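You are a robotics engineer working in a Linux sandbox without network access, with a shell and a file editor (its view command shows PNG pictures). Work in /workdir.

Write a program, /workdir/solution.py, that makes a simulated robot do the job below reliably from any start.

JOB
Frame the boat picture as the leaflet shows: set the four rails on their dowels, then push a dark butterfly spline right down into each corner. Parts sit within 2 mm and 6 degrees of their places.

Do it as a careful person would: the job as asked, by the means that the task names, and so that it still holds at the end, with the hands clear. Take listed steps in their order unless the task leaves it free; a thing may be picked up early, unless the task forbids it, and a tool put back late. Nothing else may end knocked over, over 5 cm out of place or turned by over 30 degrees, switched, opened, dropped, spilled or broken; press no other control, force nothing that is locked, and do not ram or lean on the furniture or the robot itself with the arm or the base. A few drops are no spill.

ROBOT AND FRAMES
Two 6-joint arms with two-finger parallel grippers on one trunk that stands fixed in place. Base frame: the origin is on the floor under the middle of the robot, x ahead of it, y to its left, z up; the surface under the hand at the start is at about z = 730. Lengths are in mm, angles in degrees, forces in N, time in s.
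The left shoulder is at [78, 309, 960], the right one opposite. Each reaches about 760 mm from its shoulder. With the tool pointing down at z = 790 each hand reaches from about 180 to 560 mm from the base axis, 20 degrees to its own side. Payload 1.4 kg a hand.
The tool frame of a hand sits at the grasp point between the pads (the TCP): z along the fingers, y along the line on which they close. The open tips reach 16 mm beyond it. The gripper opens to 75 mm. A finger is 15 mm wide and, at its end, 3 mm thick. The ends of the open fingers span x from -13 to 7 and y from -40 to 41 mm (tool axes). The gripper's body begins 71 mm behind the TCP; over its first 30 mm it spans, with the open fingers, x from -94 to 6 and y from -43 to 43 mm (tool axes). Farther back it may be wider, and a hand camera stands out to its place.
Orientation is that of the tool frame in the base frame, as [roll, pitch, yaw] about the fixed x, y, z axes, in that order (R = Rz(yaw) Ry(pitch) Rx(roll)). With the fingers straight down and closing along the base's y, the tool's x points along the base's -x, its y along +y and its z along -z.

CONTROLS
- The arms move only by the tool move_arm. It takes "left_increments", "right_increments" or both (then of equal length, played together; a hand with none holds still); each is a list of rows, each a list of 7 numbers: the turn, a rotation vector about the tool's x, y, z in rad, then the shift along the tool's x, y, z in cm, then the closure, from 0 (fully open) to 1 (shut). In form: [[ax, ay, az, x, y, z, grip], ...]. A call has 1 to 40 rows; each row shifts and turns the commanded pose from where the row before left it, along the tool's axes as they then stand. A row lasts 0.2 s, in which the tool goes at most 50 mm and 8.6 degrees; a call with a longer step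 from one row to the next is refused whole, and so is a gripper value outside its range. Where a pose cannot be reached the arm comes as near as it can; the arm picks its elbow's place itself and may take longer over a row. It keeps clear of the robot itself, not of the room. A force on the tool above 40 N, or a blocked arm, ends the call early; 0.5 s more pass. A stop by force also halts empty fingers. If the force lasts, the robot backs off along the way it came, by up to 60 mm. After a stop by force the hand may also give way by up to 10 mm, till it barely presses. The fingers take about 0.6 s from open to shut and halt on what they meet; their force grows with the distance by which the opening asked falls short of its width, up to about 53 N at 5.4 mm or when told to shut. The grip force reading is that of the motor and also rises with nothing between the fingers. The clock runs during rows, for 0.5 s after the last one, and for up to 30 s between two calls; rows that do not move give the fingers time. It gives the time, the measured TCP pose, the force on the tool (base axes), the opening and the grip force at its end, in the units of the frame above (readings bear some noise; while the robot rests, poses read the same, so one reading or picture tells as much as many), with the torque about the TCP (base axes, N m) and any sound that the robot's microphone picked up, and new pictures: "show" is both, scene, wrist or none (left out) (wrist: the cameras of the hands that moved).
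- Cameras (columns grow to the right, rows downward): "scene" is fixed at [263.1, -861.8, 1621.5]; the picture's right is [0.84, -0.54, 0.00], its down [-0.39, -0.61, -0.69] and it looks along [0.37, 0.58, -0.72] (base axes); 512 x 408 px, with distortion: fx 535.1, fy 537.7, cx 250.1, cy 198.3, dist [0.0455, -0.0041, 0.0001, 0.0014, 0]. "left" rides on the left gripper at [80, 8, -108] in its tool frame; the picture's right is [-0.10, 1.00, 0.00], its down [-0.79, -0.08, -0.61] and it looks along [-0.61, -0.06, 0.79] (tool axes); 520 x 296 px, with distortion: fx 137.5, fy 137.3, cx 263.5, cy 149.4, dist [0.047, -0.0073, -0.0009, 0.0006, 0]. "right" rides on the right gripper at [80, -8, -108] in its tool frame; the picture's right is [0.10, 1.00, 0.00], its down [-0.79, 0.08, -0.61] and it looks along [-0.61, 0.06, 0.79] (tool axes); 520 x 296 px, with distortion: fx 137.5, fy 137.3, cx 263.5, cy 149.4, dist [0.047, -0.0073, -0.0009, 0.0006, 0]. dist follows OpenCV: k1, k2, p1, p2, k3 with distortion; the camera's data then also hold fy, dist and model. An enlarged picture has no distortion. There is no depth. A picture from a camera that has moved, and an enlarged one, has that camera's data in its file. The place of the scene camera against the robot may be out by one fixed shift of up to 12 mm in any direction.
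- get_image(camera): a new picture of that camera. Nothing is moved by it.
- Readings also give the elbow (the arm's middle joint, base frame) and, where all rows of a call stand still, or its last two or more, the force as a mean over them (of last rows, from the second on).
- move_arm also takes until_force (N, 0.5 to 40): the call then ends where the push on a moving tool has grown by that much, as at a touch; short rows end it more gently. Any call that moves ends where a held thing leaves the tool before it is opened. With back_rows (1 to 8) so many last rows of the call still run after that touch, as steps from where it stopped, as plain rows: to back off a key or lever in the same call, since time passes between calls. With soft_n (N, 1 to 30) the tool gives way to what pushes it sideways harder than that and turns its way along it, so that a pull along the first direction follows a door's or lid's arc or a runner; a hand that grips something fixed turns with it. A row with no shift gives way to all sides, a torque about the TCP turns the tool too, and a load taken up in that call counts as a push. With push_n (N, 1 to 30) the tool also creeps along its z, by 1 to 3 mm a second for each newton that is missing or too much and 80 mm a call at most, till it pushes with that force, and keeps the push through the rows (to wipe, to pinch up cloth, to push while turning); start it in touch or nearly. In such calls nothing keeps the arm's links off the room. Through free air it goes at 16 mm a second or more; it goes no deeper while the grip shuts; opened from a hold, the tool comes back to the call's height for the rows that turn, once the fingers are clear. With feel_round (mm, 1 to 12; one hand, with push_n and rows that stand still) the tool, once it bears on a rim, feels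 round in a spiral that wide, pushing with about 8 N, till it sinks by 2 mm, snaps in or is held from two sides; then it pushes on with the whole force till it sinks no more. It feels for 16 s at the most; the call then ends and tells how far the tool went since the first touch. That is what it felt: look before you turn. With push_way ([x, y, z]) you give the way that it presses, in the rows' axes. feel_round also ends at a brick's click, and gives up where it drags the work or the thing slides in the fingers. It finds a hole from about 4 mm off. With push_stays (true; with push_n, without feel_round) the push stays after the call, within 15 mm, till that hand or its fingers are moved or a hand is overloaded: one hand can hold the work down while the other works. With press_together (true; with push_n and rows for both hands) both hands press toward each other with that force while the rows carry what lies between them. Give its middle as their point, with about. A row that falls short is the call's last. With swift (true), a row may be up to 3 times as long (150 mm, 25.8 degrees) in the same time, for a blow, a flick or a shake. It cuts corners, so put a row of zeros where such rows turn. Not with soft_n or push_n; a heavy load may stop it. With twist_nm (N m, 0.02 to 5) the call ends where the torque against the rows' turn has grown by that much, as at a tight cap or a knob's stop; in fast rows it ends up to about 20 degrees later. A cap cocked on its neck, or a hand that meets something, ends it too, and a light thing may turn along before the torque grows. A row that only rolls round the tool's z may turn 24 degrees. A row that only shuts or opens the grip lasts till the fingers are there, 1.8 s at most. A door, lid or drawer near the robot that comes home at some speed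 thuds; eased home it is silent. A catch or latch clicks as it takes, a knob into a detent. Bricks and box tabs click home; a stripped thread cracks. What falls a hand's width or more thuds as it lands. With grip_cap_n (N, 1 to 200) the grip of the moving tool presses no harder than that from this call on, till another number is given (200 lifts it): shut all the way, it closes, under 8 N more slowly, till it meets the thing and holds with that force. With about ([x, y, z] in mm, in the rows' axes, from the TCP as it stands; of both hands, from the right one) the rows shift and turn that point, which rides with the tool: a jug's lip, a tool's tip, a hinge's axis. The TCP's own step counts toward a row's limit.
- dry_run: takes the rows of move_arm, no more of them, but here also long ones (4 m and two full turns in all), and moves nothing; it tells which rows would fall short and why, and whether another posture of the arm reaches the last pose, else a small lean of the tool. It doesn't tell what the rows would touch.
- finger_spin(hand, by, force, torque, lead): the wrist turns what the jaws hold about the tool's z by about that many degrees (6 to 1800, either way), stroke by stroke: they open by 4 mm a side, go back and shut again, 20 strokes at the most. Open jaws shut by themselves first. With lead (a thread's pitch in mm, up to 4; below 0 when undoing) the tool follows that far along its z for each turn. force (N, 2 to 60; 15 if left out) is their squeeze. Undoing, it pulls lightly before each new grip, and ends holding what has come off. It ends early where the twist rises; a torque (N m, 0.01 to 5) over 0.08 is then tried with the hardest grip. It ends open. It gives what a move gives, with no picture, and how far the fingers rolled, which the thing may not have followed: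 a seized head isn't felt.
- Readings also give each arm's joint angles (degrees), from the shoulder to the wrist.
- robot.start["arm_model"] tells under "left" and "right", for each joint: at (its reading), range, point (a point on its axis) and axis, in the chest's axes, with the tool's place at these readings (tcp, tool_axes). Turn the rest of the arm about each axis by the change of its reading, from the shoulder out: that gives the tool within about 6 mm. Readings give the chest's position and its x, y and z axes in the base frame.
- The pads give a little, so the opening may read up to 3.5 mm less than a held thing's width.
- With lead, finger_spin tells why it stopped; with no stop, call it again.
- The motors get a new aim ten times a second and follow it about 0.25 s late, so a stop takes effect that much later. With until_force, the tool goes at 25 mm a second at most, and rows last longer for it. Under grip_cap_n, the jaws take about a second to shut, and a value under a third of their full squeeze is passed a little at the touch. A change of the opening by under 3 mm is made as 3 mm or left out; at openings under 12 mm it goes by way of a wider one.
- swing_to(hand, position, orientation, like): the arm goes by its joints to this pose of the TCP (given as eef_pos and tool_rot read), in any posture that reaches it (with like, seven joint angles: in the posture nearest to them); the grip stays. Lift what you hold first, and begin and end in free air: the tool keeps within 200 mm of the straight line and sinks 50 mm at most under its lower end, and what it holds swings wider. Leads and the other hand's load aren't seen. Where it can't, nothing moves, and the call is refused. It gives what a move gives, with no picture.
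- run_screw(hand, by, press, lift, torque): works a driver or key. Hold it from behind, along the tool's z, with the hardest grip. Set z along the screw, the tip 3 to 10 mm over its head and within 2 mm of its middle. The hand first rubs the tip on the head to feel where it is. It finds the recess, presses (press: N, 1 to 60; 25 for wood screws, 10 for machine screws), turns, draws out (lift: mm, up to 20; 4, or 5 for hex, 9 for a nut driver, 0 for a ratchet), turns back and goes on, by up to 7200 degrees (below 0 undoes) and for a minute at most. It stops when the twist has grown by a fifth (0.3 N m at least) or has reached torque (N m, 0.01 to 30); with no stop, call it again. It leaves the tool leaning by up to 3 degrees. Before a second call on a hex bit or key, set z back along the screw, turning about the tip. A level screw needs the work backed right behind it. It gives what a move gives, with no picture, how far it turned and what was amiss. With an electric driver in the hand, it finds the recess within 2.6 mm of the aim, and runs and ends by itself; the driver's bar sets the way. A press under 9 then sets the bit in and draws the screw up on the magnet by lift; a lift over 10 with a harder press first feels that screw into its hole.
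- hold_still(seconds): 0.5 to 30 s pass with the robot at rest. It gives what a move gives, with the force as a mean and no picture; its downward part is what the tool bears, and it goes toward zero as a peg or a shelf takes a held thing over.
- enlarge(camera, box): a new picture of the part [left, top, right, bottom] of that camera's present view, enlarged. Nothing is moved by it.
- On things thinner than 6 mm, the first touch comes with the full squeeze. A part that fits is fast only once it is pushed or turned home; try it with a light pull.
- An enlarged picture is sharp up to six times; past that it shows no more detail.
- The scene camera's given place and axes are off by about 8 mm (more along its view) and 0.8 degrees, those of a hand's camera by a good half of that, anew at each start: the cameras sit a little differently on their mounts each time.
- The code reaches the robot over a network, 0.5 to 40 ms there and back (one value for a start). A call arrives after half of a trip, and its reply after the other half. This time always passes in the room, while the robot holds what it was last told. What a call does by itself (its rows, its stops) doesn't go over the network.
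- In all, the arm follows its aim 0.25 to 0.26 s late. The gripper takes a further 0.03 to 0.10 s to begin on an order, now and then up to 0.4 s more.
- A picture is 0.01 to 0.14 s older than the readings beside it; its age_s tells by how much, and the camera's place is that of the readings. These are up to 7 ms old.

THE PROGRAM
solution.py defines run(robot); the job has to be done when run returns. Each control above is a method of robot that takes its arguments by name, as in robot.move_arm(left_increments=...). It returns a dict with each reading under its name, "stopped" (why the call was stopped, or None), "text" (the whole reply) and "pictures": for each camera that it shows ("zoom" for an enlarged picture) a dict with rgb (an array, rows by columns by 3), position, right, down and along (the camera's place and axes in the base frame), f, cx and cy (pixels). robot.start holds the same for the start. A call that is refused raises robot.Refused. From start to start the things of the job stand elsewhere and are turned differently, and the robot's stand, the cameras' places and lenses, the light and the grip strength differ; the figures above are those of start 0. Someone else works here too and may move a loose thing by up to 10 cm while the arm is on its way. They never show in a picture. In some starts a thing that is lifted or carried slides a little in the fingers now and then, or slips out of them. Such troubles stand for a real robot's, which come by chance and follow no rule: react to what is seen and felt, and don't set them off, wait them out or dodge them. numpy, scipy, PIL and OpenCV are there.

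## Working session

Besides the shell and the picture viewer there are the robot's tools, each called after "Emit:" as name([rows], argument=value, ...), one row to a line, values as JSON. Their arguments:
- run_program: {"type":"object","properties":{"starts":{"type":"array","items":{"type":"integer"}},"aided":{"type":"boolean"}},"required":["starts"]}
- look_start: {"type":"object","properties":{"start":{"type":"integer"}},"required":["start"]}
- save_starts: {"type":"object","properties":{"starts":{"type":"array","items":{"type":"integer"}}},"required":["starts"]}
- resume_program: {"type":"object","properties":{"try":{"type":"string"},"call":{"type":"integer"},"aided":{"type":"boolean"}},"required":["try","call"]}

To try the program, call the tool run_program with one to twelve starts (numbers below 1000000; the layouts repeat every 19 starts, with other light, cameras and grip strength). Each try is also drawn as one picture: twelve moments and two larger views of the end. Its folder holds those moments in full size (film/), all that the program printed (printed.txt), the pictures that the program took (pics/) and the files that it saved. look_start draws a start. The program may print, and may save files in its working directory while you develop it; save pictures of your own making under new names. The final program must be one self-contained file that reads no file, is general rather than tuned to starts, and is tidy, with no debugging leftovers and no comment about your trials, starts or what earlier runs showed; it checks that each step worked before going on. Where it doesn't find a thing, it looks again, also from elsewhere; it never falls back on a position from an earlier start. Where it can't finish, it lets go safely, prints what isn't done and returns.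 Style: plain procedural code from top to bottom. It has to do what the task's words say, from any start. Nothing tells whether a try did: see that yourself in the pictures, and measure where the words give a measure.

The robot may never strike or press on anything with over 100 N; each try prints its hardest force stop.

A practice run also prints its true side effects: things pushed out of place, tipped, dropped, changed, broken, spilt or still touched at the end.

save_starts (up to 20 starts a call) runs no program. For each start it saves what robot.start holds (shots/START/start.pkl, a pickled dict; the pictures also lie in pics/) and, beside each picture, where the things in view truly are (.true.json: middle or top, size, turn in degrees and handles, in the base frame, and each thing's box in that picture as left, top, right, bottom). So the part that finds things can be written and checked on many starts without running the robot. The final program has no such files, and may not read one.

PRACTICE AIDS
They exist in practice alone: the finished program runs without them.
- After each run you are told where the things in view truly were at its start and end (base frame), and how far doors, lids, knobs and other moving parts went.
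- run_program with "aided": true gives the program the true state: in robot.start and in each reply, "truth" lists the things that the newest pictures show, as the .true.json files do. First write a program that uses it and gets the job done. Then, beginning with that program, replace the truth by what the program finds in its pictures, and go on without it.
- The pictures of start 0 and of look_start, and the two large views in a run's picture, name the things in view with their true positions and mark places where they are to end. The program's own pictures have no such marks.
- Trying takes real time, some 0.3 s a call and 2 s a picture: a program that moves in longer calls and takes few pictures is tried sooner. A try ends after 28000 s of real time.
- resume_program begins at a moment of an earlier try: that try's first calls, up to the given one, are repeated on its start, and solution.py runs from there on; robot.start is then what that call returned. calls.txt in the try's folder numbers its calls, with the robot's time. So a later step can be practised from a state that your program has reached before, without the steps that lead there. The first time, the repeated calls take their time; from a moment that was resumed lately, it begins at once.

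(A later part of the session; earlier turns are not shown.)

```bash
cd /workdir; cat src/e_look.py | grep -v '#dev$'
```

```text
# ---------------------------------------------------------------- looking and calibrating

TABLE = 730.0            # the arms are calibrated against the table's top, which is given this height
STAND_FRONT = 175        # the hands stay ahead of the robot's own stand
FAR_LIMIT = 610          # and, when only looking, short of what stands at the back of the table
TRAVEL_HEIGHT = TABLE + 80
MAP_CORNER, MAP_CELL, MAP_SHAPE = np.array([120.0, -760]), 2.0, (760, 390)


def nearer_hand(point):
    return "left" if point[1] > 0 else "right"


def rest_pose(hand):
    return pose(pointing_down(180 + 25 * SIDE[hand]), (300, 470 * SIDE[hand], TABLE + 200))


def level_way(hand, first, last):
    """Poses between two others, clear of the stand, through which a rail swings round without dipping an end."""
    swing = (motor_angles(hand, last) - motor_angles(hand, first)) @ (1, 0, 0, 0, 0, -1)
    swing += (bearing(last[:, 1]) - bearing(first[:, 1]) - swing + 180) % 360 - 180
    lean = to_vector(pose(first[:3, :3].T @ rz(-swing) @ last[:3, :3]))
    count = int(max(abs(swing), apart(first, last)[1]) / 25) + 1
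    way = [pose(rz(s * swing) @ (first @ from_vector(s * lean))[:3, :3], ((1 - s) * first + s * last)[:3, 3])
           for s in np.arange(1, count) / count]
    return [shifted(T, (max(-clearance(T, W.held.width, [STAND]), 0), 0, 0)) for T in way]


def glide(hand, goal, speed):
    """Go to a pose by way of a height that clears everything on the table."""
    start, goals = aimed_pose(hand), []
    if np.linalg.norm((goal - start)[:2, 3]) > 12 or apart(start, goal)[1] > 8:
        first, last = (raised(T, max(TRAVEL_HEIGHT - T[2, 3], 0)) for T in (start, goal))
        goals = [first, *(level_way(hand, first, last) if W.held and W.held.kind in RAILS else []), last]
    return move(hand, *goals, goal, speed=speed, rest=2)


def stow(hand):
    if apart(aimed_pose(hand), rest_pose(hand))[0] > 30:
        glide(hand, rest_pose(hand), 40)


def travel(hand, goal):
    stow(other(hand))
    return glide(hand, goal, 25 if W.held else 35)


def viewpoints(hand, point, distance, slant=0, heading=None):
    """Reachable tool poses that show a point above the fingertips, first those whose line of sight has
    the slant and, if one is given, the heading, which counts from straight away from the arm."""
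    outward = bearing(point - arm_base(hand))
    found = []
    for turn, pitch, roll in itertools.product(range(-90, 91, 30), range(-30, 41, 10), range(-30, 31, 10)):
        R = pointing_down(outward + 180 + turn, pitch, roll)
        ray = R @ unit((-0.33, 0, 1))
        T = pose(R, point - distance * ray - R @ W.mount[hand][:3, 3])
        if (T[2, 3] > TABLE + 70 and STAND_FRONT + 80 < T[0, 3] < FAR_LIMIT
                and T[1, 3] * SIDE[hand] > -170 and slack(hand, T) > 2 and clearance(T, FULL_OPENING, [STAND]) > 0):
            astray = 0 if heading is None else abs(bearing(rz(-outward - heading) @ ray))
            found.append((abs(tilt(ray) - slant) + 0.4 * astray
                          + 0.08 * abs(turn) + 0.25 * abs(roll) + 0.1 * abs(pitch), T))
    return [T for _, T in sorted(found, key=lambda entry: entry[0])]


def look_at(hand, point, distance, choice=0, slant=0, heading=None):
    """Bring the camera over a point, from farther off if need be. A later choice gives another angle."""
    for further in (0, 40, 90, 160, 250):
        options = viewpoints(hand, point, distance + further, slant, heading)
        if options:
            goal = options[11 * choice % min(len(options), 50)]
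            return travel(hand, goal) or travel(hand, goal)
    return False


def square(point, radius):
    return np.array(point, float) + prism_corners(rectangle(radius, radius), 0, 0)


def tints(view):
    """How much redder than green, and greener than blue, each pixel is; shadows change neither."""
    rgb = cv2.GaussianBlur(view.rgb.astype(np.float32), (0, 0), 0.8) + 4
    return np.log(rgb[..., :2] / rgb[..., 1:]), rgb[..., 0]


def colours(view, leeway=0):
    """Masks of the colours that matter, judged against the table's wood. Yellow is graded, as glare pales it.
    With leeway, brown also takes in a spline's sides where they mirror a green board."""
    tint, red = tints(view)
    warm, rich = np.moveaxis(tint - W.wood[view.hand], 2, 0)
    rust, free = warm - 0.6 * rich, view.covered == 0
    return SimpleNamespace(yellow=(free & (warm < 0.2) & (red > 70)) * np.clip((rich - 0.15) / 0.4, 0, 1),
                           green=free & (warm < -0.13) & (rust < -0.06) & (rich > -0.32) & (red < 200),
                           brown=free & (rust > 0.075 - leeway) & (warm > 0.02 - 1.5 * leeway),
                           wood=free & (red > 70) & (rich > -0.11) & (rich < 0.5)
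                           & (((warm > -0.08) & (rust < 0.075)) | (red > 240)))


def on_map(view, mask, z):
    return top_down(view, mask.astype(np.float32), z, MAP_CORNER, MAP_SHAPE, MAP_CELL)


def share_on(layer, points):
    """The share of the points at which a layer of the map is set."""
    columns, rows = ((points[:, :2] - MAP_CORNER) / MAP_CELL).astype(int).T
    return (abs(layer[rows.clip(0, MAP_SHAPE[0] - 1), columns.clip(0, MAP_SHAPE[1] - 1)]) > 0.5).mean()


def best_match(layer, stencil, radius, yaws, z):
    """The best match of a turned stencil to a layer of the map, and its pose."""
    around = np.dstack(np.meshgrid(*[np.arange(-radius, radius + 1, MAP_CELL)] * 2))
    best = (-1, None)
    for yaw in yaws:
        kernel = stencil(abs(around @ rz(yaw)[:2, :2])).astype(np.float32)
        _, match, _, at = cv2.minMaxLoc(cv2.filter2D(layer, -1, kernel, borderType=cv2.BORDER_CONSTANT))
        if match > best[0]:
            best = (match, pose(rz(yaw), (*(MAP_CORNER + np.array(at) * MAP_CELL), z)))
    return best


def spot_picture(view):
    """The picture's rough pose, from the ring of yellow mat round the keys."""
    def stencil(local):
        return (2.0 * (local < np.add(MAT, 1)).all(2) - (local < np.add(BASE, -8)).all(2)
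                - 1.5 * (local < np.add(KEY_BLOCK, -4)).all(2))

    z = TABLE + BASE_HEIGHT
    match, T = best_match(on_map(view, colours(view).yellow, z + MAT_TOP), stencil, 130, range(0, 180, 4), z)
    if match < 250:
        return None
    return T @ pose(rz(180)) if W.picture is not None and T[:3, 0] @ W.picture[:3, 0] < 0 else T


def fit_picture(views, T, reach, lean=0.3):
    """The picture's fit from a pose, behind the part in the hand; None if it is poor.
    The rails have play on their dowels, so a framed picture fits less exactly."""
    held = [(W.held.kind, views[0].tool @ W.held.in_hand)] if W.held else []
    result = fit(views, picture_edges, T, reach, (30, 30, 30, lean, lean, 15), blocking(held))
    return result if result.score > (0.7 if open_slots("short") else 0.58) and result.hits > 70 else None


def first_good(results, enough=0.85):
    """The first fit that is good enough, or else the best one."""
    best = None
    for result in filter(None, results):
        if best is None or result.score > best.score:
            best = result
        if best.score > enough:
            break
    return best


def locate_picture(view, lean, anywhere):
    """The picture's fit in a view: near its last place or else, if asked for, wherever its mat shows."""
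    offsets = np.vstack([(0, 0, 0), *(sign * np.diag((10, 10, 6)) for sign in (1, -1) if not anywhere)])
    best = W.picture is not None and first_good(
        (fit_picture([view], shifted(W.picture, offset), 10, lean) for offset in offsets), 0.8)
    if anywhere and not (best and best.score > 0.85):
        guess = spot_picture(view)
        best = first_good([best, guess is not None and fit_picture([view], guess, 12, lean)])
    return best if best and best.score > 0.76 and best.hits > 190 else None


def follow_picture(view, anywhere=True):
    """Update the picture's pose from a view. False if it doesn't show there."""
    result = locate_picture(view, 0.3, anywhere)
    if result is not None:
        W.picture = pose(rz(bearing(result.T[:, 0])), result.T[:3, 3])
    return result is not None


def see_picture(hand):
    """Measure the picture from where the hand is. False if it has been moved."""
    corners = apply(W.picture, prism_corners(rectangle(*np.add(BASE, 8)), 0, KEY_TOP))
    return follow_picture(snap(hand, corners), anywhere=False)


def calibrate_camera(hand):
    """Find how the camera sits on the hand from where it sees the fingers."""
    for attempt in range(3):
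        travel(hand, pose(pointing_down(180, -25),
                          (300 + 20 * attempt, (330 - 70 * attempt) * SIDE[hand], TABLE + 110)))
        views = []
        for width in (20, 48, FULL_OPENING):
            set_opening(hand, width)
            for depth in (-45, 0):
                corners = [(x, sign * (width / 2 + 12), z) for x, z in ((9, 22), (0, depth - 10)) for sign in (1, -1)]
                views.append(snap(hand, apply(tool_pose(hand), corners)))
        tint, red = (np.concatenate(layers) for layers in zip(*map(tints, views)))
        W.wood[hand] = np.median(tint[(red > 110) & (red < 245) & (tint.sum(2) > 0.2)], 0)
        for view in views:
            view.T, view.covered = W.mount[hand], 0 * view.covered
        result = fit(views, finger_edges, pose(), 12, (6, 6, 6, 0.6, 0.6, 0.6))
        if result.score > 0.6:
            W.mount[hand] = inv(result.T) @ W.mount[hand]
            return True
    return False


def solve_errors():
    """Fit both arms' errors to the sightings of the picture, which stood still at each of its places.
    Gives how badly the sightings agree."""
    places = sorted({sighting.place for sighting in W.sightings})
    last = [[s.T for s in W.sightings if s.place == place][-1] for place in places]
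    x = np.r_[np.zeros(22), np.ravel([(*T[:2, 3], bearing(T[:, 0])) for T in last])]
    prior = np.r_[np.tile(1 / np.array([0.6, 0.8, 0.8, 2.5, 2.5, 3, 6, 6, 3, 0.5, 0.5]) ** 2, 2),
                  np.full(3 * len(places), 1e-9)]

    def miss(own, s):
        camera = corrected(s.view.hand, s.view.read, s.view.joints, own[:11]) @ W.mount[s.view.hand]
        picture = pose(rz(own[13]), (own[11], own[12], TABLE + BASE_HEIGHT))
        return to_vector(inv(s.T) @ s.view.T @ inv(camera) @ picture)

    for tolerance in (1e6, 1e4, 300, 40, 40):
        normal_matrix, pull, misfit = np.diag(prior), -prior * x, prior @ x ** 2
        for s in W.sightings:
            own = np.r_[11 * HANDS.index(s.view.hand) + np.arange(11), 22 + 3 * places.index(s.place) + np.arange(3)]
            e = miss(x[own], s)
            J = np.array([miss(x[own] + 1e-3 * step, s) - e for step in np.eye(14)]).T / 1e-3
            play_in_joints = J[:, :6] * (0.2, 0.1, 0.1, 0.1, 0.15, 0.15)
            weight = np.linalg.inv(np.linalg.inv(s.certainty) + play_in_joints @ play_in_joints.T
                                   + np.diag([0.4] * 3 + [0.0015] * 3) ** 2)
            misfit += e @ weight @ e
            weight /= 1 + e @ weight @ e / tolerance
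            normal_matrix[np.ix_(own, own)] += J.T @ weight @ J
            pull[own] -= J.T @ weight @ e
        x = x + np.linalg.solve(normal_matrix, pull)
    set_errors("left", x[:11])
    set_errors("right", x[11:22])
    W.picture = pose(rz(x[-1]), (x[-3], x[-2], TABLE + BASE_HEIGHT))
    return misfit


def sight_picture(view):
    """Find the picture in a view and improve the calibration by it. A sighting that disagrees
    with the earlier ones means that the picture has been moved."""
    result = locate_picture(view, 8, True)
    if result is None:
        return False
    W.sightings.append(SimpleNamespace(view=view, T=result.T, certainty=result.certainty, place=W.place))
    misfit = solve_errors()
    if misfit > W.misfit + 45:
        W.sightings[-1].place = W.place = W.place + 1
        misfit = solve_errors()
    W.misfit = misfit
    return True


def find_picture(hand, take=follow_picture):
    """Look for the picture where it was, then all over the middle of the table, then again from other angles."""
    points = [] if W.picture is None else [(W.picture[:3, 3], 260, 150), (W.picture[:3, 3], 360, 260)]
    points += [(np.array([x, y * SIDE[hand], TABLE]), 380, 260)
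               for x, y in ((580, 40), (430, 0), (700, 0), (560, 220), (560, -120))]
    return any(look_at(hand, point, distance, choice) and take(snap(hand, square(point, radius)))
               for choice in (0, 2) for point, distance, radius in points)


def calibrate_arm(hand, count):
    """Look at the picture with the wrist in postures as different as it can take."""
    options = [T for distance in (230, 280, 350) for T in viewpoints(hand, W.picture[:3, 3], distance)[:70]]
    if not options:
        return
    postures = np.array([joints_for(hand, T) for T in options]) * (1, 1, 1, 1, 1, 0.7)
    chosen = [0]
    while len(chosen) < count:
        chosen.append(np.linalg.norm(postures[:, None] - postures[chosen], axis=2).min(1).argmax())
    for index in sorted(chosen, key=lambda index: postures[index, 5]):
        travel(hand, options[index])
        if not sight_picture(snap(hand, square(W.picture[:3, 3], 150))):
            sight_picture(snap(hand, square(W.picture[:3, 3], 260)))
```

```bash
cd /workdir; cat src/f_find.py | grep -v '#dev$'
```

```text
# ---------------------------------------------------------------- finding the parts

WOOD, GREEN = -1, 1      # what the map of surfaces holds
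# Distance, choice, slant and heading of a look; only a slanting one shows the holes of a rail that lies on its side.
WAYS_TO_LOOK = [(340, 0), (340, 1), (250, 0, 45, 0), (250, 0, 45, 60), (250, 0, 45, -60),
                (340, 2), (340, 3), (280, 1, 45)]
COMPASS = np.array([(math.cos(a), math.sin(a)) for a in np.arange(32) * math.pi / 16])
UPRIGHT = np.array([rz(yaw) for yaw in range(0, 180, 2)])
ANY_WAY_UP = np.array([rz(yaw) @ ry(pitch) @ rx(roll) for pitch in range(-90, 1, 6) for roll in range(-90, 90, 6)
                       for yaw in np.arange(0, 360, 6 / max(math.cos(math.radians(pitch)), 0.05))])


def holes_in(view, z, point, radius, contrast):
    """Dark round spots with wood all round them, as points on the level z."""
    corner, shape = np.array(point[:2]) - radius, (2 * radius, 2 * radius)
    grey = np.log(view.rgb.astype(np.float32).mean(2) + 10) * (view.covered == 0)
    grey = cv2.GaussianBlur(top_down(view, grey, z, corner, shape, 1), (0, 0), 1.2)
    wood = top_down(view, colours(view).wood.astype(np.float32), z, corner, shape, 1)
    ways = np.round(7.5 * COMPASS[::4]).astype(int)
    depth = np.min([np.roll(grey, way, (0, 1)) for way in ways], 0) - grey
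    depth *= (np.mean([np.roll(wood, way, (0, 1)) for way in ways], 0) > 0.7) & (grey > 1)
    spots = []
    for row, column in np.argwhere((depth > contrast) & (depth == cv2.dilate(depth, np.ones((11, 11))))):
        patch = grey[max(row - 5, 0):row + 6, max(column - 5, 0):column + 6]
        if patch.shape == (11, 11):
            weight = np.maximum(grey[row, column] + 0.6 * depth[row, column] - patch, 0)
            centre = np.array([weight.sum(0), weight.sum(1)]) @ np.arange(-5, 6) / weight.sum()
            spots.append(np.r_[corner + (column, row) + centre, z])
    return spots


def rail_at(view, kind, middle, yaw, any_roll):
    """The best fit of a rail whose holes lie on either side of a point.
    Rolled poses are tried if level ones fit poorly."""
    best = None
    for rolls in ((0,), (-14, 14), (-90, -65, -35, 35, 65, 90) * any_roll):
        turns = [rz(yaw + turn) @ rx(roll) for turn in (0, 180) for roll in rolls]
        best = first_good([best] + [fit([view], EDGES[kind], pose(R, middle - 7 * R[:, 2]), 4.5)
                                    for R in turns if R[:, 2] @ unit(view.T[:3, 3] - middle) > 0.25], 1)
        if best and (best.score > 0.85 or best.score < 0.45 and not any_roll):
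            break
    return best


def rails_in(view, point, radius, on_picture):
    """The rails whose two holes show in a view, the best first. Those that an earlier search
    missed are also looked for by faint holes and on their sides."""
    missed = set(lacking()) & set(RAILS) if on_picture or W.surveys > 1 else set()
    spots = holes_in(view, TABLE + 20, point, radius, 0.09 if missed else 0.22)
    found, eye = [], view.T[:3, 3]
    dowels = apply(W.picture, np.c_[DOWELS, np.full(8, 10)])
    for (a, b), kind in itertools.product(itertools.combinations(spots, 2), RAILS):
        at_dowels = all(np.linalg.norm(dowels - hole, axis=1).min() < 15 for hole in (a, b))
        middle = eye + ((a + b) / 2 - eye) * 2 * HOLE_AT[kind] / np.linalg.norm(a - b)
        if (at_dowels and not on_picture or not TABLE - 5 < middle[2] < TABLE + 57
                or beyond_base(nearer_hand(middle), middle) > 730):
            continue
        best = rail_at(view, kind, middle, bearing(a - b), kind in missed)
        if best is None or best.hits < 150 or not rests(kind, best.T):
            continue
        holes = project(view, apply(best.T, [(sign * HOLE_AT[kind], 0, 7) for sign in (1, -1)]))
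        off = np.linalg.norm(holes[:, None] - project(view, np.array([a, b])), axis=2).min(1).max()
        on_side = tilt(best.T[:3, 2]) > 45
        if best.score > 0.73 + 0.12 * at_dowels - 0.07 * on_side and off < 2.5 * view.f / np.linalg.norm(middle - eye):
            # Top and bottom look alike, but a rail that fell on its side has rolled rather than swapped ends.
            T = best.T @ pose(ry(180 * (on_side and best.T[:3, 0] @ W.fallen_along < 0)))
            # A long rail's half also fits a short rail, so in doubt the short one wins.
            found.append(SimpleNamespace(kind=kind, T=T, score=best.score - 0.08 * (kind == "long"), attempts=0))
    return sorted(found, key=lambda part: -part.score)


def rests(kind, T):
    """Whether a part could be lying at a pose, on the table or on something flat."""
    return (TABLE - 9 < box_corners(kind, T)[:, 2].min() < TABLE + 36 and (kind == "spline" or tilt(T[:3, 0]) > 55)
            and distances(T[:3, 3], raised(W.picture, -20), (*np.add(BASE, 3), 23)) > 0)


def brown_blobs(view, z, leeway=0):
    """Patches with the colour and size of a spline: their places on the level z and their outlines."""
    scale = view.f / np.linalg.norm(cast(view, np.array(view.covered.shape[::-1]) / 2, z) - view.T[:3, 3])
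    disc = cv2.getStructuringElement(cv2.MORPH_ELLIPSE, (2 * int(scale) + 1,) * 2)
    mask = cv2.morphologyEx(colours(view, leeway).brown.astype(np.uint8), cv2.MORPH_CLOSE, disc)
    blobs = []
    for outline in cv2.findContours(cv2.morphologyEx(mask, cv2.MORPH_OPEN, disc),
                                    cv2.RETR_EXTERNAL, cv2.CHAIN_APPROX_NONE)[0]:
        outline = outline[:, 0]
        point = cast(view, outline.mean(0), z)
        ray = apply(inv(view.T), point)
        area = (cv2.contourArea(outline) + len(outline) / 2) * (ray[2] / view.f) ** 2 * unit(ray)[2]
        if 140 < area < 1000 and tilt(point - view.T[:3, 3]) < 60:
            blobs.append(SimpleNamespace(point=point, outline=outline))
    return blobs


def outline_poses(view, blob, near, turns, count):
    """The poses, among the given turns, at which a spline's outline best matches a blob's."""
    eye = view.T[:3, 3]
    ray = cast(view, blob.outline.mean(0), eye[2] - 100) - eye
    centre = eye + unit(ray) * np.linalg.norm(near - eye)
    across = unit(np.cross(ray, view.T[:3, 0]))
    ways = COMPASS @ np.array([across, np.cross(unit(ray), across)])
    rays = np.c_[(blob.outline - view.centre) / view.f, np.ones(len(blob.outline))] @ view.T[:3, :3].T
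    distance = np.linalg.norm(centre - eye)
    extent = (rays / (rays @ unit(ray))[:, None] @ ways.T).max(0) * distance + 0.3 * distance / view.f
    corners = (SPLINE_CORNERS @ turns.transpose(0, 2, 1)).astype(np.float32)
    corners /= 1 + (corners @ unit(ray).astype(np.float32))[..., None] / distance
    model = (corners @ ways.T.astype(np.float32)).max(1)
    centring = np.eye(len(ways)) - ways @ ways.T * 2 / len(ways)
    zoom = ((model @ centring) @ extent + 1000) / (((model @ centring) ** 2).sum(1) + 1000)
    misfit = abs((extent - zoom[:, None] * model) @ centring).mean(1) + 4 * abs(zoom - 1)
    poses = []
    for index in np.argsort(misfit)[:300]:
        if all(abs((T[:3, :3] * turns[index]).sum(0)).min() < 0.97 for T in poses):
            aside = (extent - zoom[index] * model[index]) @ ways * 2 / len(ways)
            poses.append(pose(turns[index], eye + (centre + aside - eye) / zoom[index]))
            if len(poses) == count:
                break
    return poses


def spline_fits(view, near, turns, count, blockers):
    """Fits of a spline to the brown patch nearest to a point, first to its core, then to its wider outline."""
    for leeway in (0, 0.08):
        blob = min(brown_blobs(view, near[2], leeway), key=lambda blob: np.linalg.norm(blob.point - near), default=None)
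        if blob is not None and np.linalg.norm(blob.point - near) < 22:
            for T in outline_poses(view, blob, near, turns, count):
                yield fit([view], EDGES["spline"], T, 0.9, (5, 5, 5, 4, 4, 4), blockers)


def straightened(kind, T):
    """A loose part's pose without the small tilts that come from the fit alone."""
    if kind in RAILS:
        level = unit(np.cross((0, 0, 1), T[:3, 0]))
        if abs(T[2, 1]) > 0.13:
            return T
        return pose(np.array([T[:3, 0], level, np.cross(T[:3, 0], level)]).T, T[:3, 3])
    axis = abs(T[2, :3]).argmax()
    return T if tilt(T[:3, axis]) > 8 else pose(lined_up(T[:3, :3], axis, (0, 0, 1)), T[:3, 3])


def seated_parts():
    return [(kind, W.picture @ SLOTS[kind][index]) for kind, index in W.seated]


def overlap(part, kind, T):
    """Whether a part that was found is the one at a pose."""
    along, across, _ = abs(rz(-bearing(T[:, 0])) @ (part.T - T)[:3, 3])
    if kind == "spline" or part.kind == "spline":
        return kind == part.kind and math.hypot(along, across) < 14
    return along < 110 and across < 14 and abs(T[:3, 0] @ part.T[:3, 0]) > 0.9


def on_the_table(point, ground):
    """Whether a point is on the arms' part of the table. Toward its ends, ground must show all round it."""
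    return (point[0] > STAND_FRONT + 30 and beyond_base(nearer_hand(point), point) < 610
            and (abs(point[1]) < 490 or share_on(ground, point[:2] + 32 * COMPASS) > 0.76))


def take_stock(view, point, radius, on_picture=False):
    """Enter what a wide view shows: bare wood, boards, loose rails and, with a score of 0, patches that
    may be splines. From afar, red keys look like splines and dowels like holes, so these count only if asked for."""
    if W.held:
        fill_hull(view.covered, project(view, box_corners(W.held.kind, view.tool @ W.held.in_hand, 4)))
    masks, eye = colours(view), view.T[:3, 3]
    rows, columns = np.ogrid[:MAP_SHAPE[0], :MAP_SHAPE[1]]
    steep = np.hypot(MAP_CORNER[0] + MAP_CELL * columns - eye[0],
                     MAP_CORNER[1] + MAP_CELL * rows - eye[1]) < 1.3 * (eye[2] - TABLE)
    W.surface[steep & (on_map(view, masks.wood, TABLE) > 0.6)] = WOOD
    W.surface[steep & (on_map(view, masks.green, TABLE + BOARD_HEIGHT) > 0.6)] = GREEN
    found = rails_in(view, point, radius, on_picture)
    explained = W.mistakes + [part.T[:3, 3] for part in loose("spline")]
    explained += [raised(T, 7)[:3, 3] for kind, T in seated_parts() if kind == "spline"]
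    ground = on_map(view, masks.wood | masks.green, TABLE + BOARD_HEIGHT / 2)
    for blob in brown_blobs(view, TABLE + 17):
        pixel = blob.outline.mean(0)
        local = abs(apply(inv(W.picture), cast(view, pixel, TABLE + BASE_HEIGHT + KEY_TOP)))
        if (on_the_table(blob.point, ground) and (on_picture or (local[:2] > np.add(KEY_BLOCK, 4)).any())
                and all(np.linalg.norm(cast(view, pixel, place[2]) - place) > 15 for place in explained)):
            found.append(SimpleNamespace(kind="spline", T=pose(None, blob.point), score=0, attempts=0))
    for part in found:
        same = [known for known in W.parts if overlap(part, known.kind, known.T)]
        if (not any(overlap(part, *seated) for seated in seated_parts())
                and all(part.score > known.score for known in same)):
            W.parts = [known for known in W.parts if not overlap(part, known.kind, known.T)] + [part]


def beyond_base(hand, point):
    return np.linalg.norm(flat(point - arm_base(hand)))


def find_boards():
    """The two green boards, from the map of surfaces."""
    def stencil(local):
        return 2.0 * (local < BOARD_HALF).all(2) - (local < BOARD_HALF + 16).all(2)

    left = (MAP_CORNER[1] + MAP_CELL * np.arange(MAP_SHAPE[0]))[:, None] > 0
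    matches = [best_match(W.surface * half, stencil, 200, range(0, 90, 3), TABLE + BOARD_HEIGHT / 2)
               for half in (left, ~left)]
    W.boards = [T for match, T in matches if match > 3000]


def look_around(hand, point, way=0, on_picture=False):
    point = np.array([point[0], point[1], TABLE])
    distance, *angle = WAYS_TO_LOOK[way % len(WAYS_TO_LOOK)]
    if look_at(hand, point, distance, *angle):
        take_stock(snap(hand, square(point, 0.56 * distance)), point, 260, on_picture)


def loose(kind):
    return [part for part in W.parts if part.kind == kind and part.score]


def open_slots(kind):
    return [index for index in range(len(SLOTS[kind])) if (kind, index) not in W.seated]


def lacking():
    return [kind for kind in KINDS if len(loose(kind)) < len(open_slots(kind))]


def close_views(hand, kind, T, margin=12):
    """Sharp pictures of a spline, or of each half of a rail."""
    if kind == "spline":
        return [snap(hand, box_corners(kind, T, margin))]
    half = HALF_SIZE[kind][0] / 2
    return [snap(hand, apply(T, prism_corners(rectangle(half - 12, 14 + margin, (sign * half, 0)), -7, 7)))
            for sign in (1, -1)]


def part_fits(views, part, anew, others):
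    """Fits of a loose part, first from its last pose, then from poses near that or from its outline."""
    if part.kind in RAILS:
        for along, across in itertools.product((0, 4, -4), (0, 3, -3, 6, -6)):
            shift = rz(bearing(part.T[:, 0])) @ (along, across, 0)
            yield fit(views, EDGES[part.kind], shifted(part.T, shift), 3.5, blockers=others)
        return
    for reach in (1.2, 3) if part.score else ():
        yield fit(views, EDGES[part.kind], part.T, reach, blockers=others)
    for turns in [(UPRIGHT, 2), (ANY_WAY_UP, 8)] if anew else [(part.T[None, :3, :3], 1)]:
        yield from spline_fits(views[0], part.T[:3, 3], *turns, others)


def right_way_round(views, kind, result, blockers):
    """A part's fit or, if it is better, that of a rail turned end for end; only the mitres tell these apart."""
    if kind in RAILS:
        turned = fit(views, EDGES[kind], result.T @ pose(rz(180)), 2.4, blockers=blockers)
        return turned if turned.score > result.score + 0.03 else result
    return result


def refit(hand, part, anew=False):
    """Measure a loose part from where the hand is."""
    views = close_views(hand, part.kind, part.T)
    others = blocking([(known.kind, known.T) for known in W.parts if known is not part and known.score]
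                      + seated_parts())
    best = first_good((result for result in part_fits(views, part, anew, others) if rests(part.kind, result.T)), 0.9)
    best = best and right_way_round(views, part.kind, best, others)
    if best is None or best.score < 0.72 or best.hits < 70:
        return False
    part.T, part.score = straightened(part.kind, best.T), best.score
    W.parts = [known for known in W.parts if known is part or not overlap(part, known.kind, known.T)]
    return True


def forget(part):
    W.parts = [known for known in W.parts if known is not part]


def examine(part):
    """Take a close look at a part. If it isn't there, look round for it."""
    point = part.T[:3, 3]
    hand = nearer_hand(point)
    for choice in (0, W.surveys):
        if look_at(hand, point, 230 if part.kind in RAILS else 190, choice) and refit(hand, part, anew=True):
            return True
    forget(part)
    W.mistakes.append(point)
    look_around(hand, point)
    find_boards()
    return False


def examine_patches():
    """Look closely at the brown patches until all splines are accounted for."""
    for _ in range(10):
        patches = [part for part in W.parts if not part.score]
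        if not patches or "spline" not in lacking():
            return
        examine(min(patches, key=lambda part: (on_the_picture(part), -part.T[1, 3])))


def on_the_picture(part):
    return distances(part.T[:3, 3], W.picture, BASE) < 10


def search_near(point, way=0):
    """Look for parts that are lacking round a point."""
    if lacking():
        look_around(nearer_hand(point), point, way, on_picture=True)
        examine_patches()


def survey():
    """Look over the whole table; each survey does so from other angles."""
    way, W.surveys, W.mistakes = W.surveys, W.surveys + 1, []
    for hand in sorted(HANDS, key=lambda hand: apart(aimed_pose(hand), rest_pose(hand))[0], reverse=True):
        for x, y in ((330, 110), (480, 140), (640, 170), (650, 300), (640, 430), (480, 400), (330, 380)):
            look_around(hand, (x, y * SIDE[hand]), way)
    find_boards()
    examine_patches()
    for board in W.boards:
        if lacking():
            look_around(nearer_hand(board[:3, 3]), board[:2, 3] + (60, 0), way)
            examine_patches()
    if way:
        search_near(W.picture[:3, 3], way - 1)
```

```bash
cd /workdir; cat src/g_plan.py | grep -v '#dev$'
```

```text
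# ---------------------------------------------------------------- planning

# The finger's solid, slice by slice: z, its back edge, its front edge and its thickness.
FINGER_SLICES = [(16, 3, 4.5, 3), (14, -3.5, 4.5, 3.3), (12, -10.4, 4.5, 3.6), (8, -13.5, 4.6, 4.3),
                 (3, -17.7, 4.7, 5.1), (-4, -23.5, 5, 6.2), (-13, -31, 5.1, 7.8), (-25, -41, 5.3, 13),
                 (-40, -53, 5.5, 19), (-60, -68, 5.5, 27)]
FINGER_POINTS = np.array([(x, y, z) for z, back, front, thickness in FINGER_SLICES
                          for x in np.linspace(back, front, 6) for y in (0, thickness)])
BODY_POINTS = np.array([(x, y, -68) for x in np.linspace(-94, 6, 6) for y in np.linspace(-48, 48, 5)]
                       + list(itertools.product((64, 96), (-24, 0, 24), (-92, -124))), float)
STAND = (pose(None, (STAND_FRONT - 100, 0, TABLE + 130)), (100, 700, 42))
HOVER = 42
TRAIL = 220      # towed by a dowel, the picture swings in behind it like a cart of this length


def obstacles(*without):
    """Boxes, as pose and half size, for all that is known to stand on the table, and for the robot's stand."""
    boxes = [STAND, (W.picture, (*MAT, MAT_TOP)), (raised(W.picture, -10), (*BASE, 10)),
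             (W.picture, (*KEY_BLOCK, KEY_TOP))]
    boxes += [(W.picture @ pose(None, (*centre, 0)), (3, 3, DOWEL_TOP)) for centre in DOWELS]
    boxes += [(T, (BOARD_HALF, BOARD_HALF, BOARD_HEIGHT / 2)) for T in W.boards]
    boxes += [(T, HALF_SIZE[kind]) for kind, T in seated_parts()]
    return boxes + [part_box(part) for part in W.parts if not any(part is left_out for left_out in without)]


def part_box(part):
    return part.T, HALF_SIZE[part.kind] if part.score else (13, 13, 16)


def ground_box(part):
    """The rectangle that a part covers, seen from above."""
    return pose(rz(bearing(part.T[:, 0])), part.T[:3, 3]), HALF_SIZE[part.kind][:2] if part.kind in RAILS else (12, 12)


def distances(points, T, half):
    """How far points are from a box; below zero inside it."""
    beyond = abs((points - T[:3, 3]) @ T[:3, :3])[..., :len(half)] - half
    return np.linalg.norm(np.maximum(beyond, 0), axis=-1) + np.minimum(beyond.max(-1), 0)


def clearance(tool, width, boxes):
    """The least distance of a hand from the table and the boxes."""
    points = apply(tool, np.vstack([finger(FINGER_POINTS, 1, width), finger(FINGER_POINTS, -1, width), BODY_POINTS]))
    near = [box for box in boxes if distances(tool[:3, 3], *box) < 170]
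    return min([points[:, 2].min() - TABLE] + [distances(points, *box).min() for box in near])


def within_reach(hand, tool, spare=2):
    """Whether the hand can take a pose and hover over it, with so many degrees to spare in its joints."""
    above = raised(tool, HOVER)
    return slack(hand, tool) > spare and slack(hand, above) > spare - 3 and clearance(above, 30, [STAND]) > -8


def tips_at(R, pitch, width, point):
    """The tool pose whose pads lie on either side of a point, with the lowest fingertip at its height."""
    T = pose(R, point - R @ (-2.5 + 0.07 * pitch, 0, 12))
    tips = apply(T, np.vstack([finger(FINGER_OUTLINE[1:4], sign, width) for sign in (1, -1)]))
    return raised(T, point[2] - tips[:, 2].min())


def grips(part):
    """Ways to hold a loose part, the plainest first; if it proves hard to take, also more askew
    and in a shuffled order. An exact one is fit for putting the part in."""
    T, rail = part.T, part.kind in RAILS
    if rail:
        reach, hard = HALF_SIZE[part.kind][0] - 42, part.attempts > 4
        far = beyond_base(nearer_hand(T[:3, 3]), T[:3, 3]) > 660
        pitches = (0, 8, 16, 24, 32, -8, -16, -24) + ((38, 44) if hard or far else ())
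        leans = (0, 3, -3, 6, -6, 10, -10) + (20, -20, 32, -32) * hard
        ways = itertools.product((1, 2), pitches, leans, (0, 12, -12, 24, -24, 45, -45, reach, -reach))
    else:
        ways = itertools.product(range(3), sorted((*range(-36, 37, 6), 39), key=abs), (0, 4, -4), (0,))
    found = []
    for (axis, pitch, lean, along), sign in itertools.product(ways, (1, -1)):
        closing, width = sign * T[:3, axis], 2 * HALF_SIZE[part.kind][axis]
        slope = math.degrees(math.asin(np.clip(closing[2], -1, 1)))
        if abs(slope) > (46 if rail else 30) or abs(lean) > 10 and abs(lean - slope) > abs(slope):
            continue
        height = HALF_SIZE[part.kind][3 - axis] if rail else np.ptp(apply(T, SPLINE_CORNERS)[:, 2]) / 2
        R = pointing_down(bearing(closing) + 90, pitch, lean - slope)
        point = apply(T, (along, 0, 0)) + (0, 0, max(3.7 - height, height - 12) - 0.07 * abs(lean) * rail)
        cost = 0.25 * abs(pitch) * (1 + (pitch < 0)) + 1.5 * abs(lean) + 0.2 * abs(along) + 10 * (axis - rail)
        found.append(SimpleNamespace(
            hold=inv(T) @ tips_at(R, pitch, width, point), axis=axis, width=width,
            cost=cost + W.dice.uniform(0, 4 * np.clip(part.attempts - 3, 0, 5)),
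            exact=abs(lean) <= 4 and abs(along) < 25 and axis == rail and (not rail or -1 < pitch < 20)))
    return sorted(found, key=lambda grip: grip.cost)


def squeezed(in_hand, axis):
    """A part's pose in the hand once the pads have centred it and squared it up."""
    return pose(lined_up(in_hand[:3, :3], axis, (0, 1, 0)), in_hand[:3, 3] * (1, 0, 1))


def sunk(part):
    """By how much a part seems to lie below its ground, which shows the arm's error in height there."""
    on_board = any(distances(part.T[:3, 3], board, (BOARD_HALF - 8,) * 2) < 0 for board in W.boards)
    return max(TABLE + BOARD_HEIGHT * on_board - corners_of(part.kind, part.T)[:, 2].min(), 0)


def usable_grips(hand, part):
    """The grips that the hand can take, each with the widest opening that there is room for.
    If the part proves hard to take, the fingers may graze what stands beside it."""
    boxes, error, room = obstacles(part), sunk(part), np.clip(5 - 0.6 * part.attempts, -3, 1.5)
    for grip in grips(part):
        tool = part.T @ grip.hold
        if within_reach(hand, tool):
            grip.opening = next((grip.width + extra for extra in (16, 10) if all(
                clearance(raised(tool, error), width, boxes) > room
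                for width in (grip.width, grip.width + extra))), None)
            if grip.opening:
                grip.in_hand = squeezed(inv(grip.hold), grip.axis)
                yield grip


def turned_ways(kind, T):
    """The poses at which a part looks as it does at T."""
    turns = (np.eye(3), rz(180), rx(180), ry(180)) if kind == "spline" else (np.eye(3),)
    return [T @ pose(R) for R in turns]


def share_of_slots(hand, kind):
    """The open slots that fall to a hand: as many as it has parts for, and those most to its side."""
    def lead(index):
        point = apply(W.picture, SLOTS[kind][index][:3, 3])
        return beyond_base(hand, point) - beyond_base(other(hand), point)

    others = sum(nearer_hand(part.T[:3, 3]) != hand for part in loose(kind))
    return sorted(open_slots(kind), key=lead)[:max(1, len(open_slots(kind)) - others)]


def way_in(hand, kind, in_hand, width, margin):
    """The index of the slot that suits a held part best, and the part's pose in the hand as it goes in."""
    found = []
    for index, turned in itertools.product(share_of_slots(hand, kind), turned_ways(kind, in_hand)):
        tool = W.picture @ SLOTS[kind][index] @ inv(turned)
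        if (tool[2, 2] < -0.78 and within_reach(hand, tool, 5 * margin - 1)
                and clearance(raised(tool, 7 if kind == "spline" else 1), width + 7, obstacles()) > 2 * margin - 1.7):
            found.append((slack(hand, tool), index, turned))
    return max(found, key=lambda entry: entry[0])[1:] if found else None


def grip_for_slot(hand, part):
    """A grip with which a part can go straight into its slot."""
    return next((grip for grip in usable_grips(hand, part)
                 if grip.exact and way_in(hand, part.kind, grip.in_hand, grip.width, margin=1)), None)


def footprint(kind, T, margin):
    x, y, z = HALF_SIZE[kind] + margin
    return apply(T, ring(rectangle(x, y), -z + margin, 8, trim=0)[:, :3])


def free_places(hand, kind, part=None):
    """Poses for a part on level ground near an arm, well away from all else, the handiest first."""
    found = []
    crowd = [part_box(known) for known in W.parts if known is not part] + [(W.picture, np.add(BASE, 25))]
    for x, y, yaw in itertools.product(range(260, 560, 20), range(150, 450, 25), (0, 25, -25)):
        point = np.array([x, y * SIDE[hand], TABLE + HALF_SIZE[kind][2]])
        T = pose(rz(bearing(point - arm_base(hand)) + 90 + yaw), point)
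        rim = footprint(kind, T, 10)
        on_board = any(distances(rim, board, (BOARD_HALF,) * 2).max() < 0 for board in W.boards)
        on_table = (share_on(W.surface, footprint(kind, T, 40)) > 0.9 and rim[:, 0].min() > STAND_FRONT + 40
                    and all(distances(rim, board, (BOARD_HALF,) * 2).min() > 6 for board in W.boards))
        room = min(distances(np.vstack([rim, point]), *box).min() for box in crowd)
        if (on_board or on_table) and room > 20 and beyond_base(hand, point) < 480:
            towpath = max(250 - abs(rim[:, 1]).min(), 0) * on_table
            cost = 0.2 * abs(beyond_base(hand, point) - 330) + 0.4 * abs(yaw) + max(60 - room, 0) + towpath
            found.append((cost, raised(T, BOARD_HEIGHT * on_board)))
    return [T for _, T in sorted(found, key=lambda entry: entry[0])]


def way_down(hand, kind, in_hand, width, places, part=None):
    """The tool pose that sets a held part down at one of the places, as nearly the right way up as the hand
    can turn it, so that it tips the rest of the way. Also gives the part's tilt there."""
    boxes, up = obstacles(part), in_hand[:3, 2]
    if kind in RAILS:
        pitch, most_roll, spins = -math.atan(in_hand[2, 0] / in_hand[0, 0]), 40, (0, 180)
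    else:
        up = up * (-np.sign(up[2]) or 1)
        pitch, most_roll, spins = math.atan2(-up[0], -up[2]), 15, (0, 180, 90, 270)
    pitch, roll = np.degrees([pitch, -math.atan2(up[1], math.hypot(up[0], up[2]))])
    for place, spin in itertools.product(places[:25], spins):
        R = pointing_down(bearing(place[:, 0]) + spin, np.clip(pitch, -36, 39), np.clip(roll, -most_roll, most_roll))
        tool = pose(R, place[:3, 3] - R @ in_hand[:3, 3])
        tool = raised(tool, place[2, 3] - HALF_SIZE[kind][2] - corners_of(kind, tool @ in_hand)[:, 2].min())
        if within_reach(hand, tool, 4) and clearance(tool, width + 12, boxes) > 1:
            return tool, tilt(R @ up)
    return None


def grip_for_setting_aside(hand, part):
    """A grip with which a part can be set down elsewhere, the right way up if possible."""
    places, best = free_places(hand, part.kind, part), (math.inf, None)
    for grip in usable_grips(hand, part):
        if grip.cost > best[0]:
            break
        way = way_down(hand, part.kind, grip.in_hand, grip.width, places, part)
        if way and grip.cost + 3 * way[1] < best[0]:
            best = (grip.cost + 3 * way[1], grip)
    return best[1]


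def hooks(hand, rail):
    """A pose of the shut fingers, leaning outward, that hooks behind a far rail; and the way to pull.
    A rail that has tipped over a board's edge climbs back only if it is pulled by its upper end."""
    outward = unit(flat(rail.T[:3, 3] - arm_base(hand)))
    across = unit(np.cross((0, 0, 1), rail.T[:3, 0]))
    away, boxes, found = across * np.sign(across @ outward), obstacles(rail), []
    corner = max(rectangle(14, 7), key=lambda corner: (away + (0, 0, 1)) @ rail.T[:3, 1:3] @ corner)
    best_place, error = 72 * np.sign(rail.T[2, 0]) * (tilt(rail.T[:3, 2]) > 2.5), sunk(rail)
    for along, lean, pitch, flip in itertools.product(range(-72, 73, 8), range(15, 46, 3), (0, -12, 12, 24), (1, -1)):
        edge = apply(rail.T, (along, *corner))
        low = max(edge[2] - 9.5, TABLE + BOARD_HEIGHT + 3.5 - error)
        behind = 8 + (edge[2] - low) * math.tan(math.radians(lean + 9))
        tool = tips_at(pointing_down(bearing(away) + 90 * flip, pitch, -lean * flip), pitch, 0,
                       flat(edge) + away * behind + (0, 0, low))
        if edge[2] - low > 3.5 and within_reach(hand, tool, 1):
            found.append((0.5 * abs(along - best_place) + lean + 0.3 * abs(pitch) - 2 * (edge[2] - low)
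                          + 0.1 * abs(motor_angles(hand, tool)[5]), tool))
    return next(((tool, -unit(away + outward)) for _, tool in sorted(found, key=lambda entry: entry[0])
                 if clearance(raised(tool, error), 0, boxes) > 1.5), None)


def in_the_way(rail, shift, room):
    """The parts that a rail would come too near if it slid by a shift."""
    swept = np.vstack([footprint(rail.kind, shifted(rail.T, s * shift), 0) for s in np.linspace(0.3, 1, 4)])
    return [part for part in W.parts if part is not rail and distances(swept, *ground_box(part)).min() < room]


def awkwardness(centres, yaws):
    """By how many mm the open slots would be too far from their arms, or too near the stand,
    with the picture at each of these places."""
    c, s, worst = np.cos(yaws)[:, None], np.sin(yaws)[:, None], np.full(len(yaws), -50.0)
    for kind in KINDS:
        if open_slots(kind):
            u, v = np.array([SLOTS[kind][index][:2, 3] for index in open_slots(kind)]).T
            x, y = centres[:, :1] + c * u - s * v, centres[:, 1:2] + s * u + c * v
            left, right = (np.hypot(x - arm_base(hand)[0], y - arm_base(hand)[1]) for hand in HANDS)
            sides = [nearer_hand(part.T[:3, 3]) for part in loose(kind)]
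            share = np.clip(len(u) // 2, min(sides.count("left"), len(u)), max(len(u) - sides.count("right"), 0))
            far = np.where((left - right).argsort(1).argsort(1) < share, left, right) - 490
            worst = np.maximum(worst, np.maximum(far, STAND_FRONT + 100 - x).max(1))
    return worst


def present_awkwardness():
    return awkwardness(W.picture[None, :2, 3], np.radians([bearing(W.picture[:, 0])]))[0]


def towing_holds():
    """For each hand, the best hold on each free dowel and each seated rail: hand, hold in the
    picture's frame, the handle's place there and its width. After misses, the hand's turn is varied."""
    handles = [(np.r_[centre, 4.2], 6, None) for centre in DOWELS
               if all(distances(apply(W.picture, (*centre, 7)), T, HALF_SIZE[kind]) > 0 for kind, T in seated_parts())]
    handles += [(SLOTS[kind][index][:3, 3] - (0, 0, 2.5), 28, SLOTS[kind][index])
                for kind, index in W.seated if kind in RAILS]
    for hand, (handle, width, slot) in itertools.product(HANDS, handles):
        point = apply(W.picture, handle)
        boxes = [box for box in obstacles() if distances(point + (0, 0, 3), *box) > 0]
        yaws = ([bearing(point - arm_base(hand)) + 180 + turn for turn in (0, 25, -25, 50, -50)] if slot is None
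                else [bearing((W.picture @ slot)[:, 0]) + turn for turn in (0, 180)])
        for pitch, yaw in itertools.product((*range(0, 43, 6), 46), np.roll(yaws, -(W.missed_tows // 2))):
            tool = tips_at(pointing_down(yaw, pitch), pitch, width, point)
            if within_reach(hand, tool, 4) and clearance(tool, width + 14, boxes) > 1:
                yield SimpleNamespace(hand=hand, hold=inv(W.picture) @ tool, handle=handle, width=width, pitch=pitch)
                break


def plan_towing():
    """The straight pull that brings the picture best within reach; after misses, other holds get their chance."""
    best, yaw = None, math.radians(bearing(W.picture[:, 0]))
    outline = ring(rectangle(*BASE), 0, 16, trim=0)
    outline = outline[:, 0] + 1j * outline[:, 1]
    for hold in towing_holds():
        start, handle = apply(W.picture, hold.handle), complex(*hold.handle[:2])
        ends = np.array([complex(x, y) for x in range(270, 480, 12) for y in range(-216, 217, 12)])
        pulls = ends - complex(*start[:2])
        askew = np.angle(handle * np.exp(1j * yaw) * pulls.conj())
        keep = (abs(askew) < 1.7) & (abs(pulls) > 10) & (abs(ends - complex(*arm_base(hold.hand)[:2])) < 480)
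        if not keep.any():
            continue
        pulls, askew, share = pulls[keep, None], askew[keep, None], np.linspace(0, 1, 10)
        trail = TRAIL if hold.width < 10 else math.inf
        yaws = yaw - askew + 2 * np.arctan(np.tan(askew / 2) * np.exp(-abs(pulls) * share / trail))
        centres = complex(*start[:2]) + pulls * share - handle * np.exp(1j * yaws)
        rims = centres[..., None] + outline * np.exp(1j * yaws)[..., None]
        rims = np.stack([rims.real, rims.imag, 0 * rims.real], -1)
        awkward = awkwardness(np.c_[centres[:, -1].real, centres[:, -1].imag], yaws[:, -1])
        cost = awkward + 0.03 * abs(pulls[:, 0]) + 0.15 * hold.pitch + 3 * abs(askew[:, 0])
        cost += W.dice.uniform(0, 20 * (W.missed_tows // 2))
        for board in W.boards:
            gaps = distances(rims, board, (BOARD_HALF,) * 2).min(2)
            cost += 2.5 * np.maximum(np.minimum(gaps[:, 0], 12) - gaps.min(1), 0)
        struck = np.zeros((len(pulls), len(W.parts)), bool)
        for number, part in enumerate(W.parts):
            gaps = distances(rims, *ground_box(part)).min(2)
            struck[:, number] = gaps.min(1) < np.minimum(gaps[:, 0] - 1, 18)
            cost += struck[:, number] * (40 if part.kind in RAILS else 5)
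        index = cost.argmin()
        if best is None or cost[index] < best.cost:
            best = SimpleNamespace(**vars(hold), cost=cost[index], gain=present_awkwardness() - awkward[index],
                                   pull=np.r_[pulls[index].real, pulls[index].imag, 0],
                                   struck=list(itertools.compress(W.parts, struck[index])))
    return best
```

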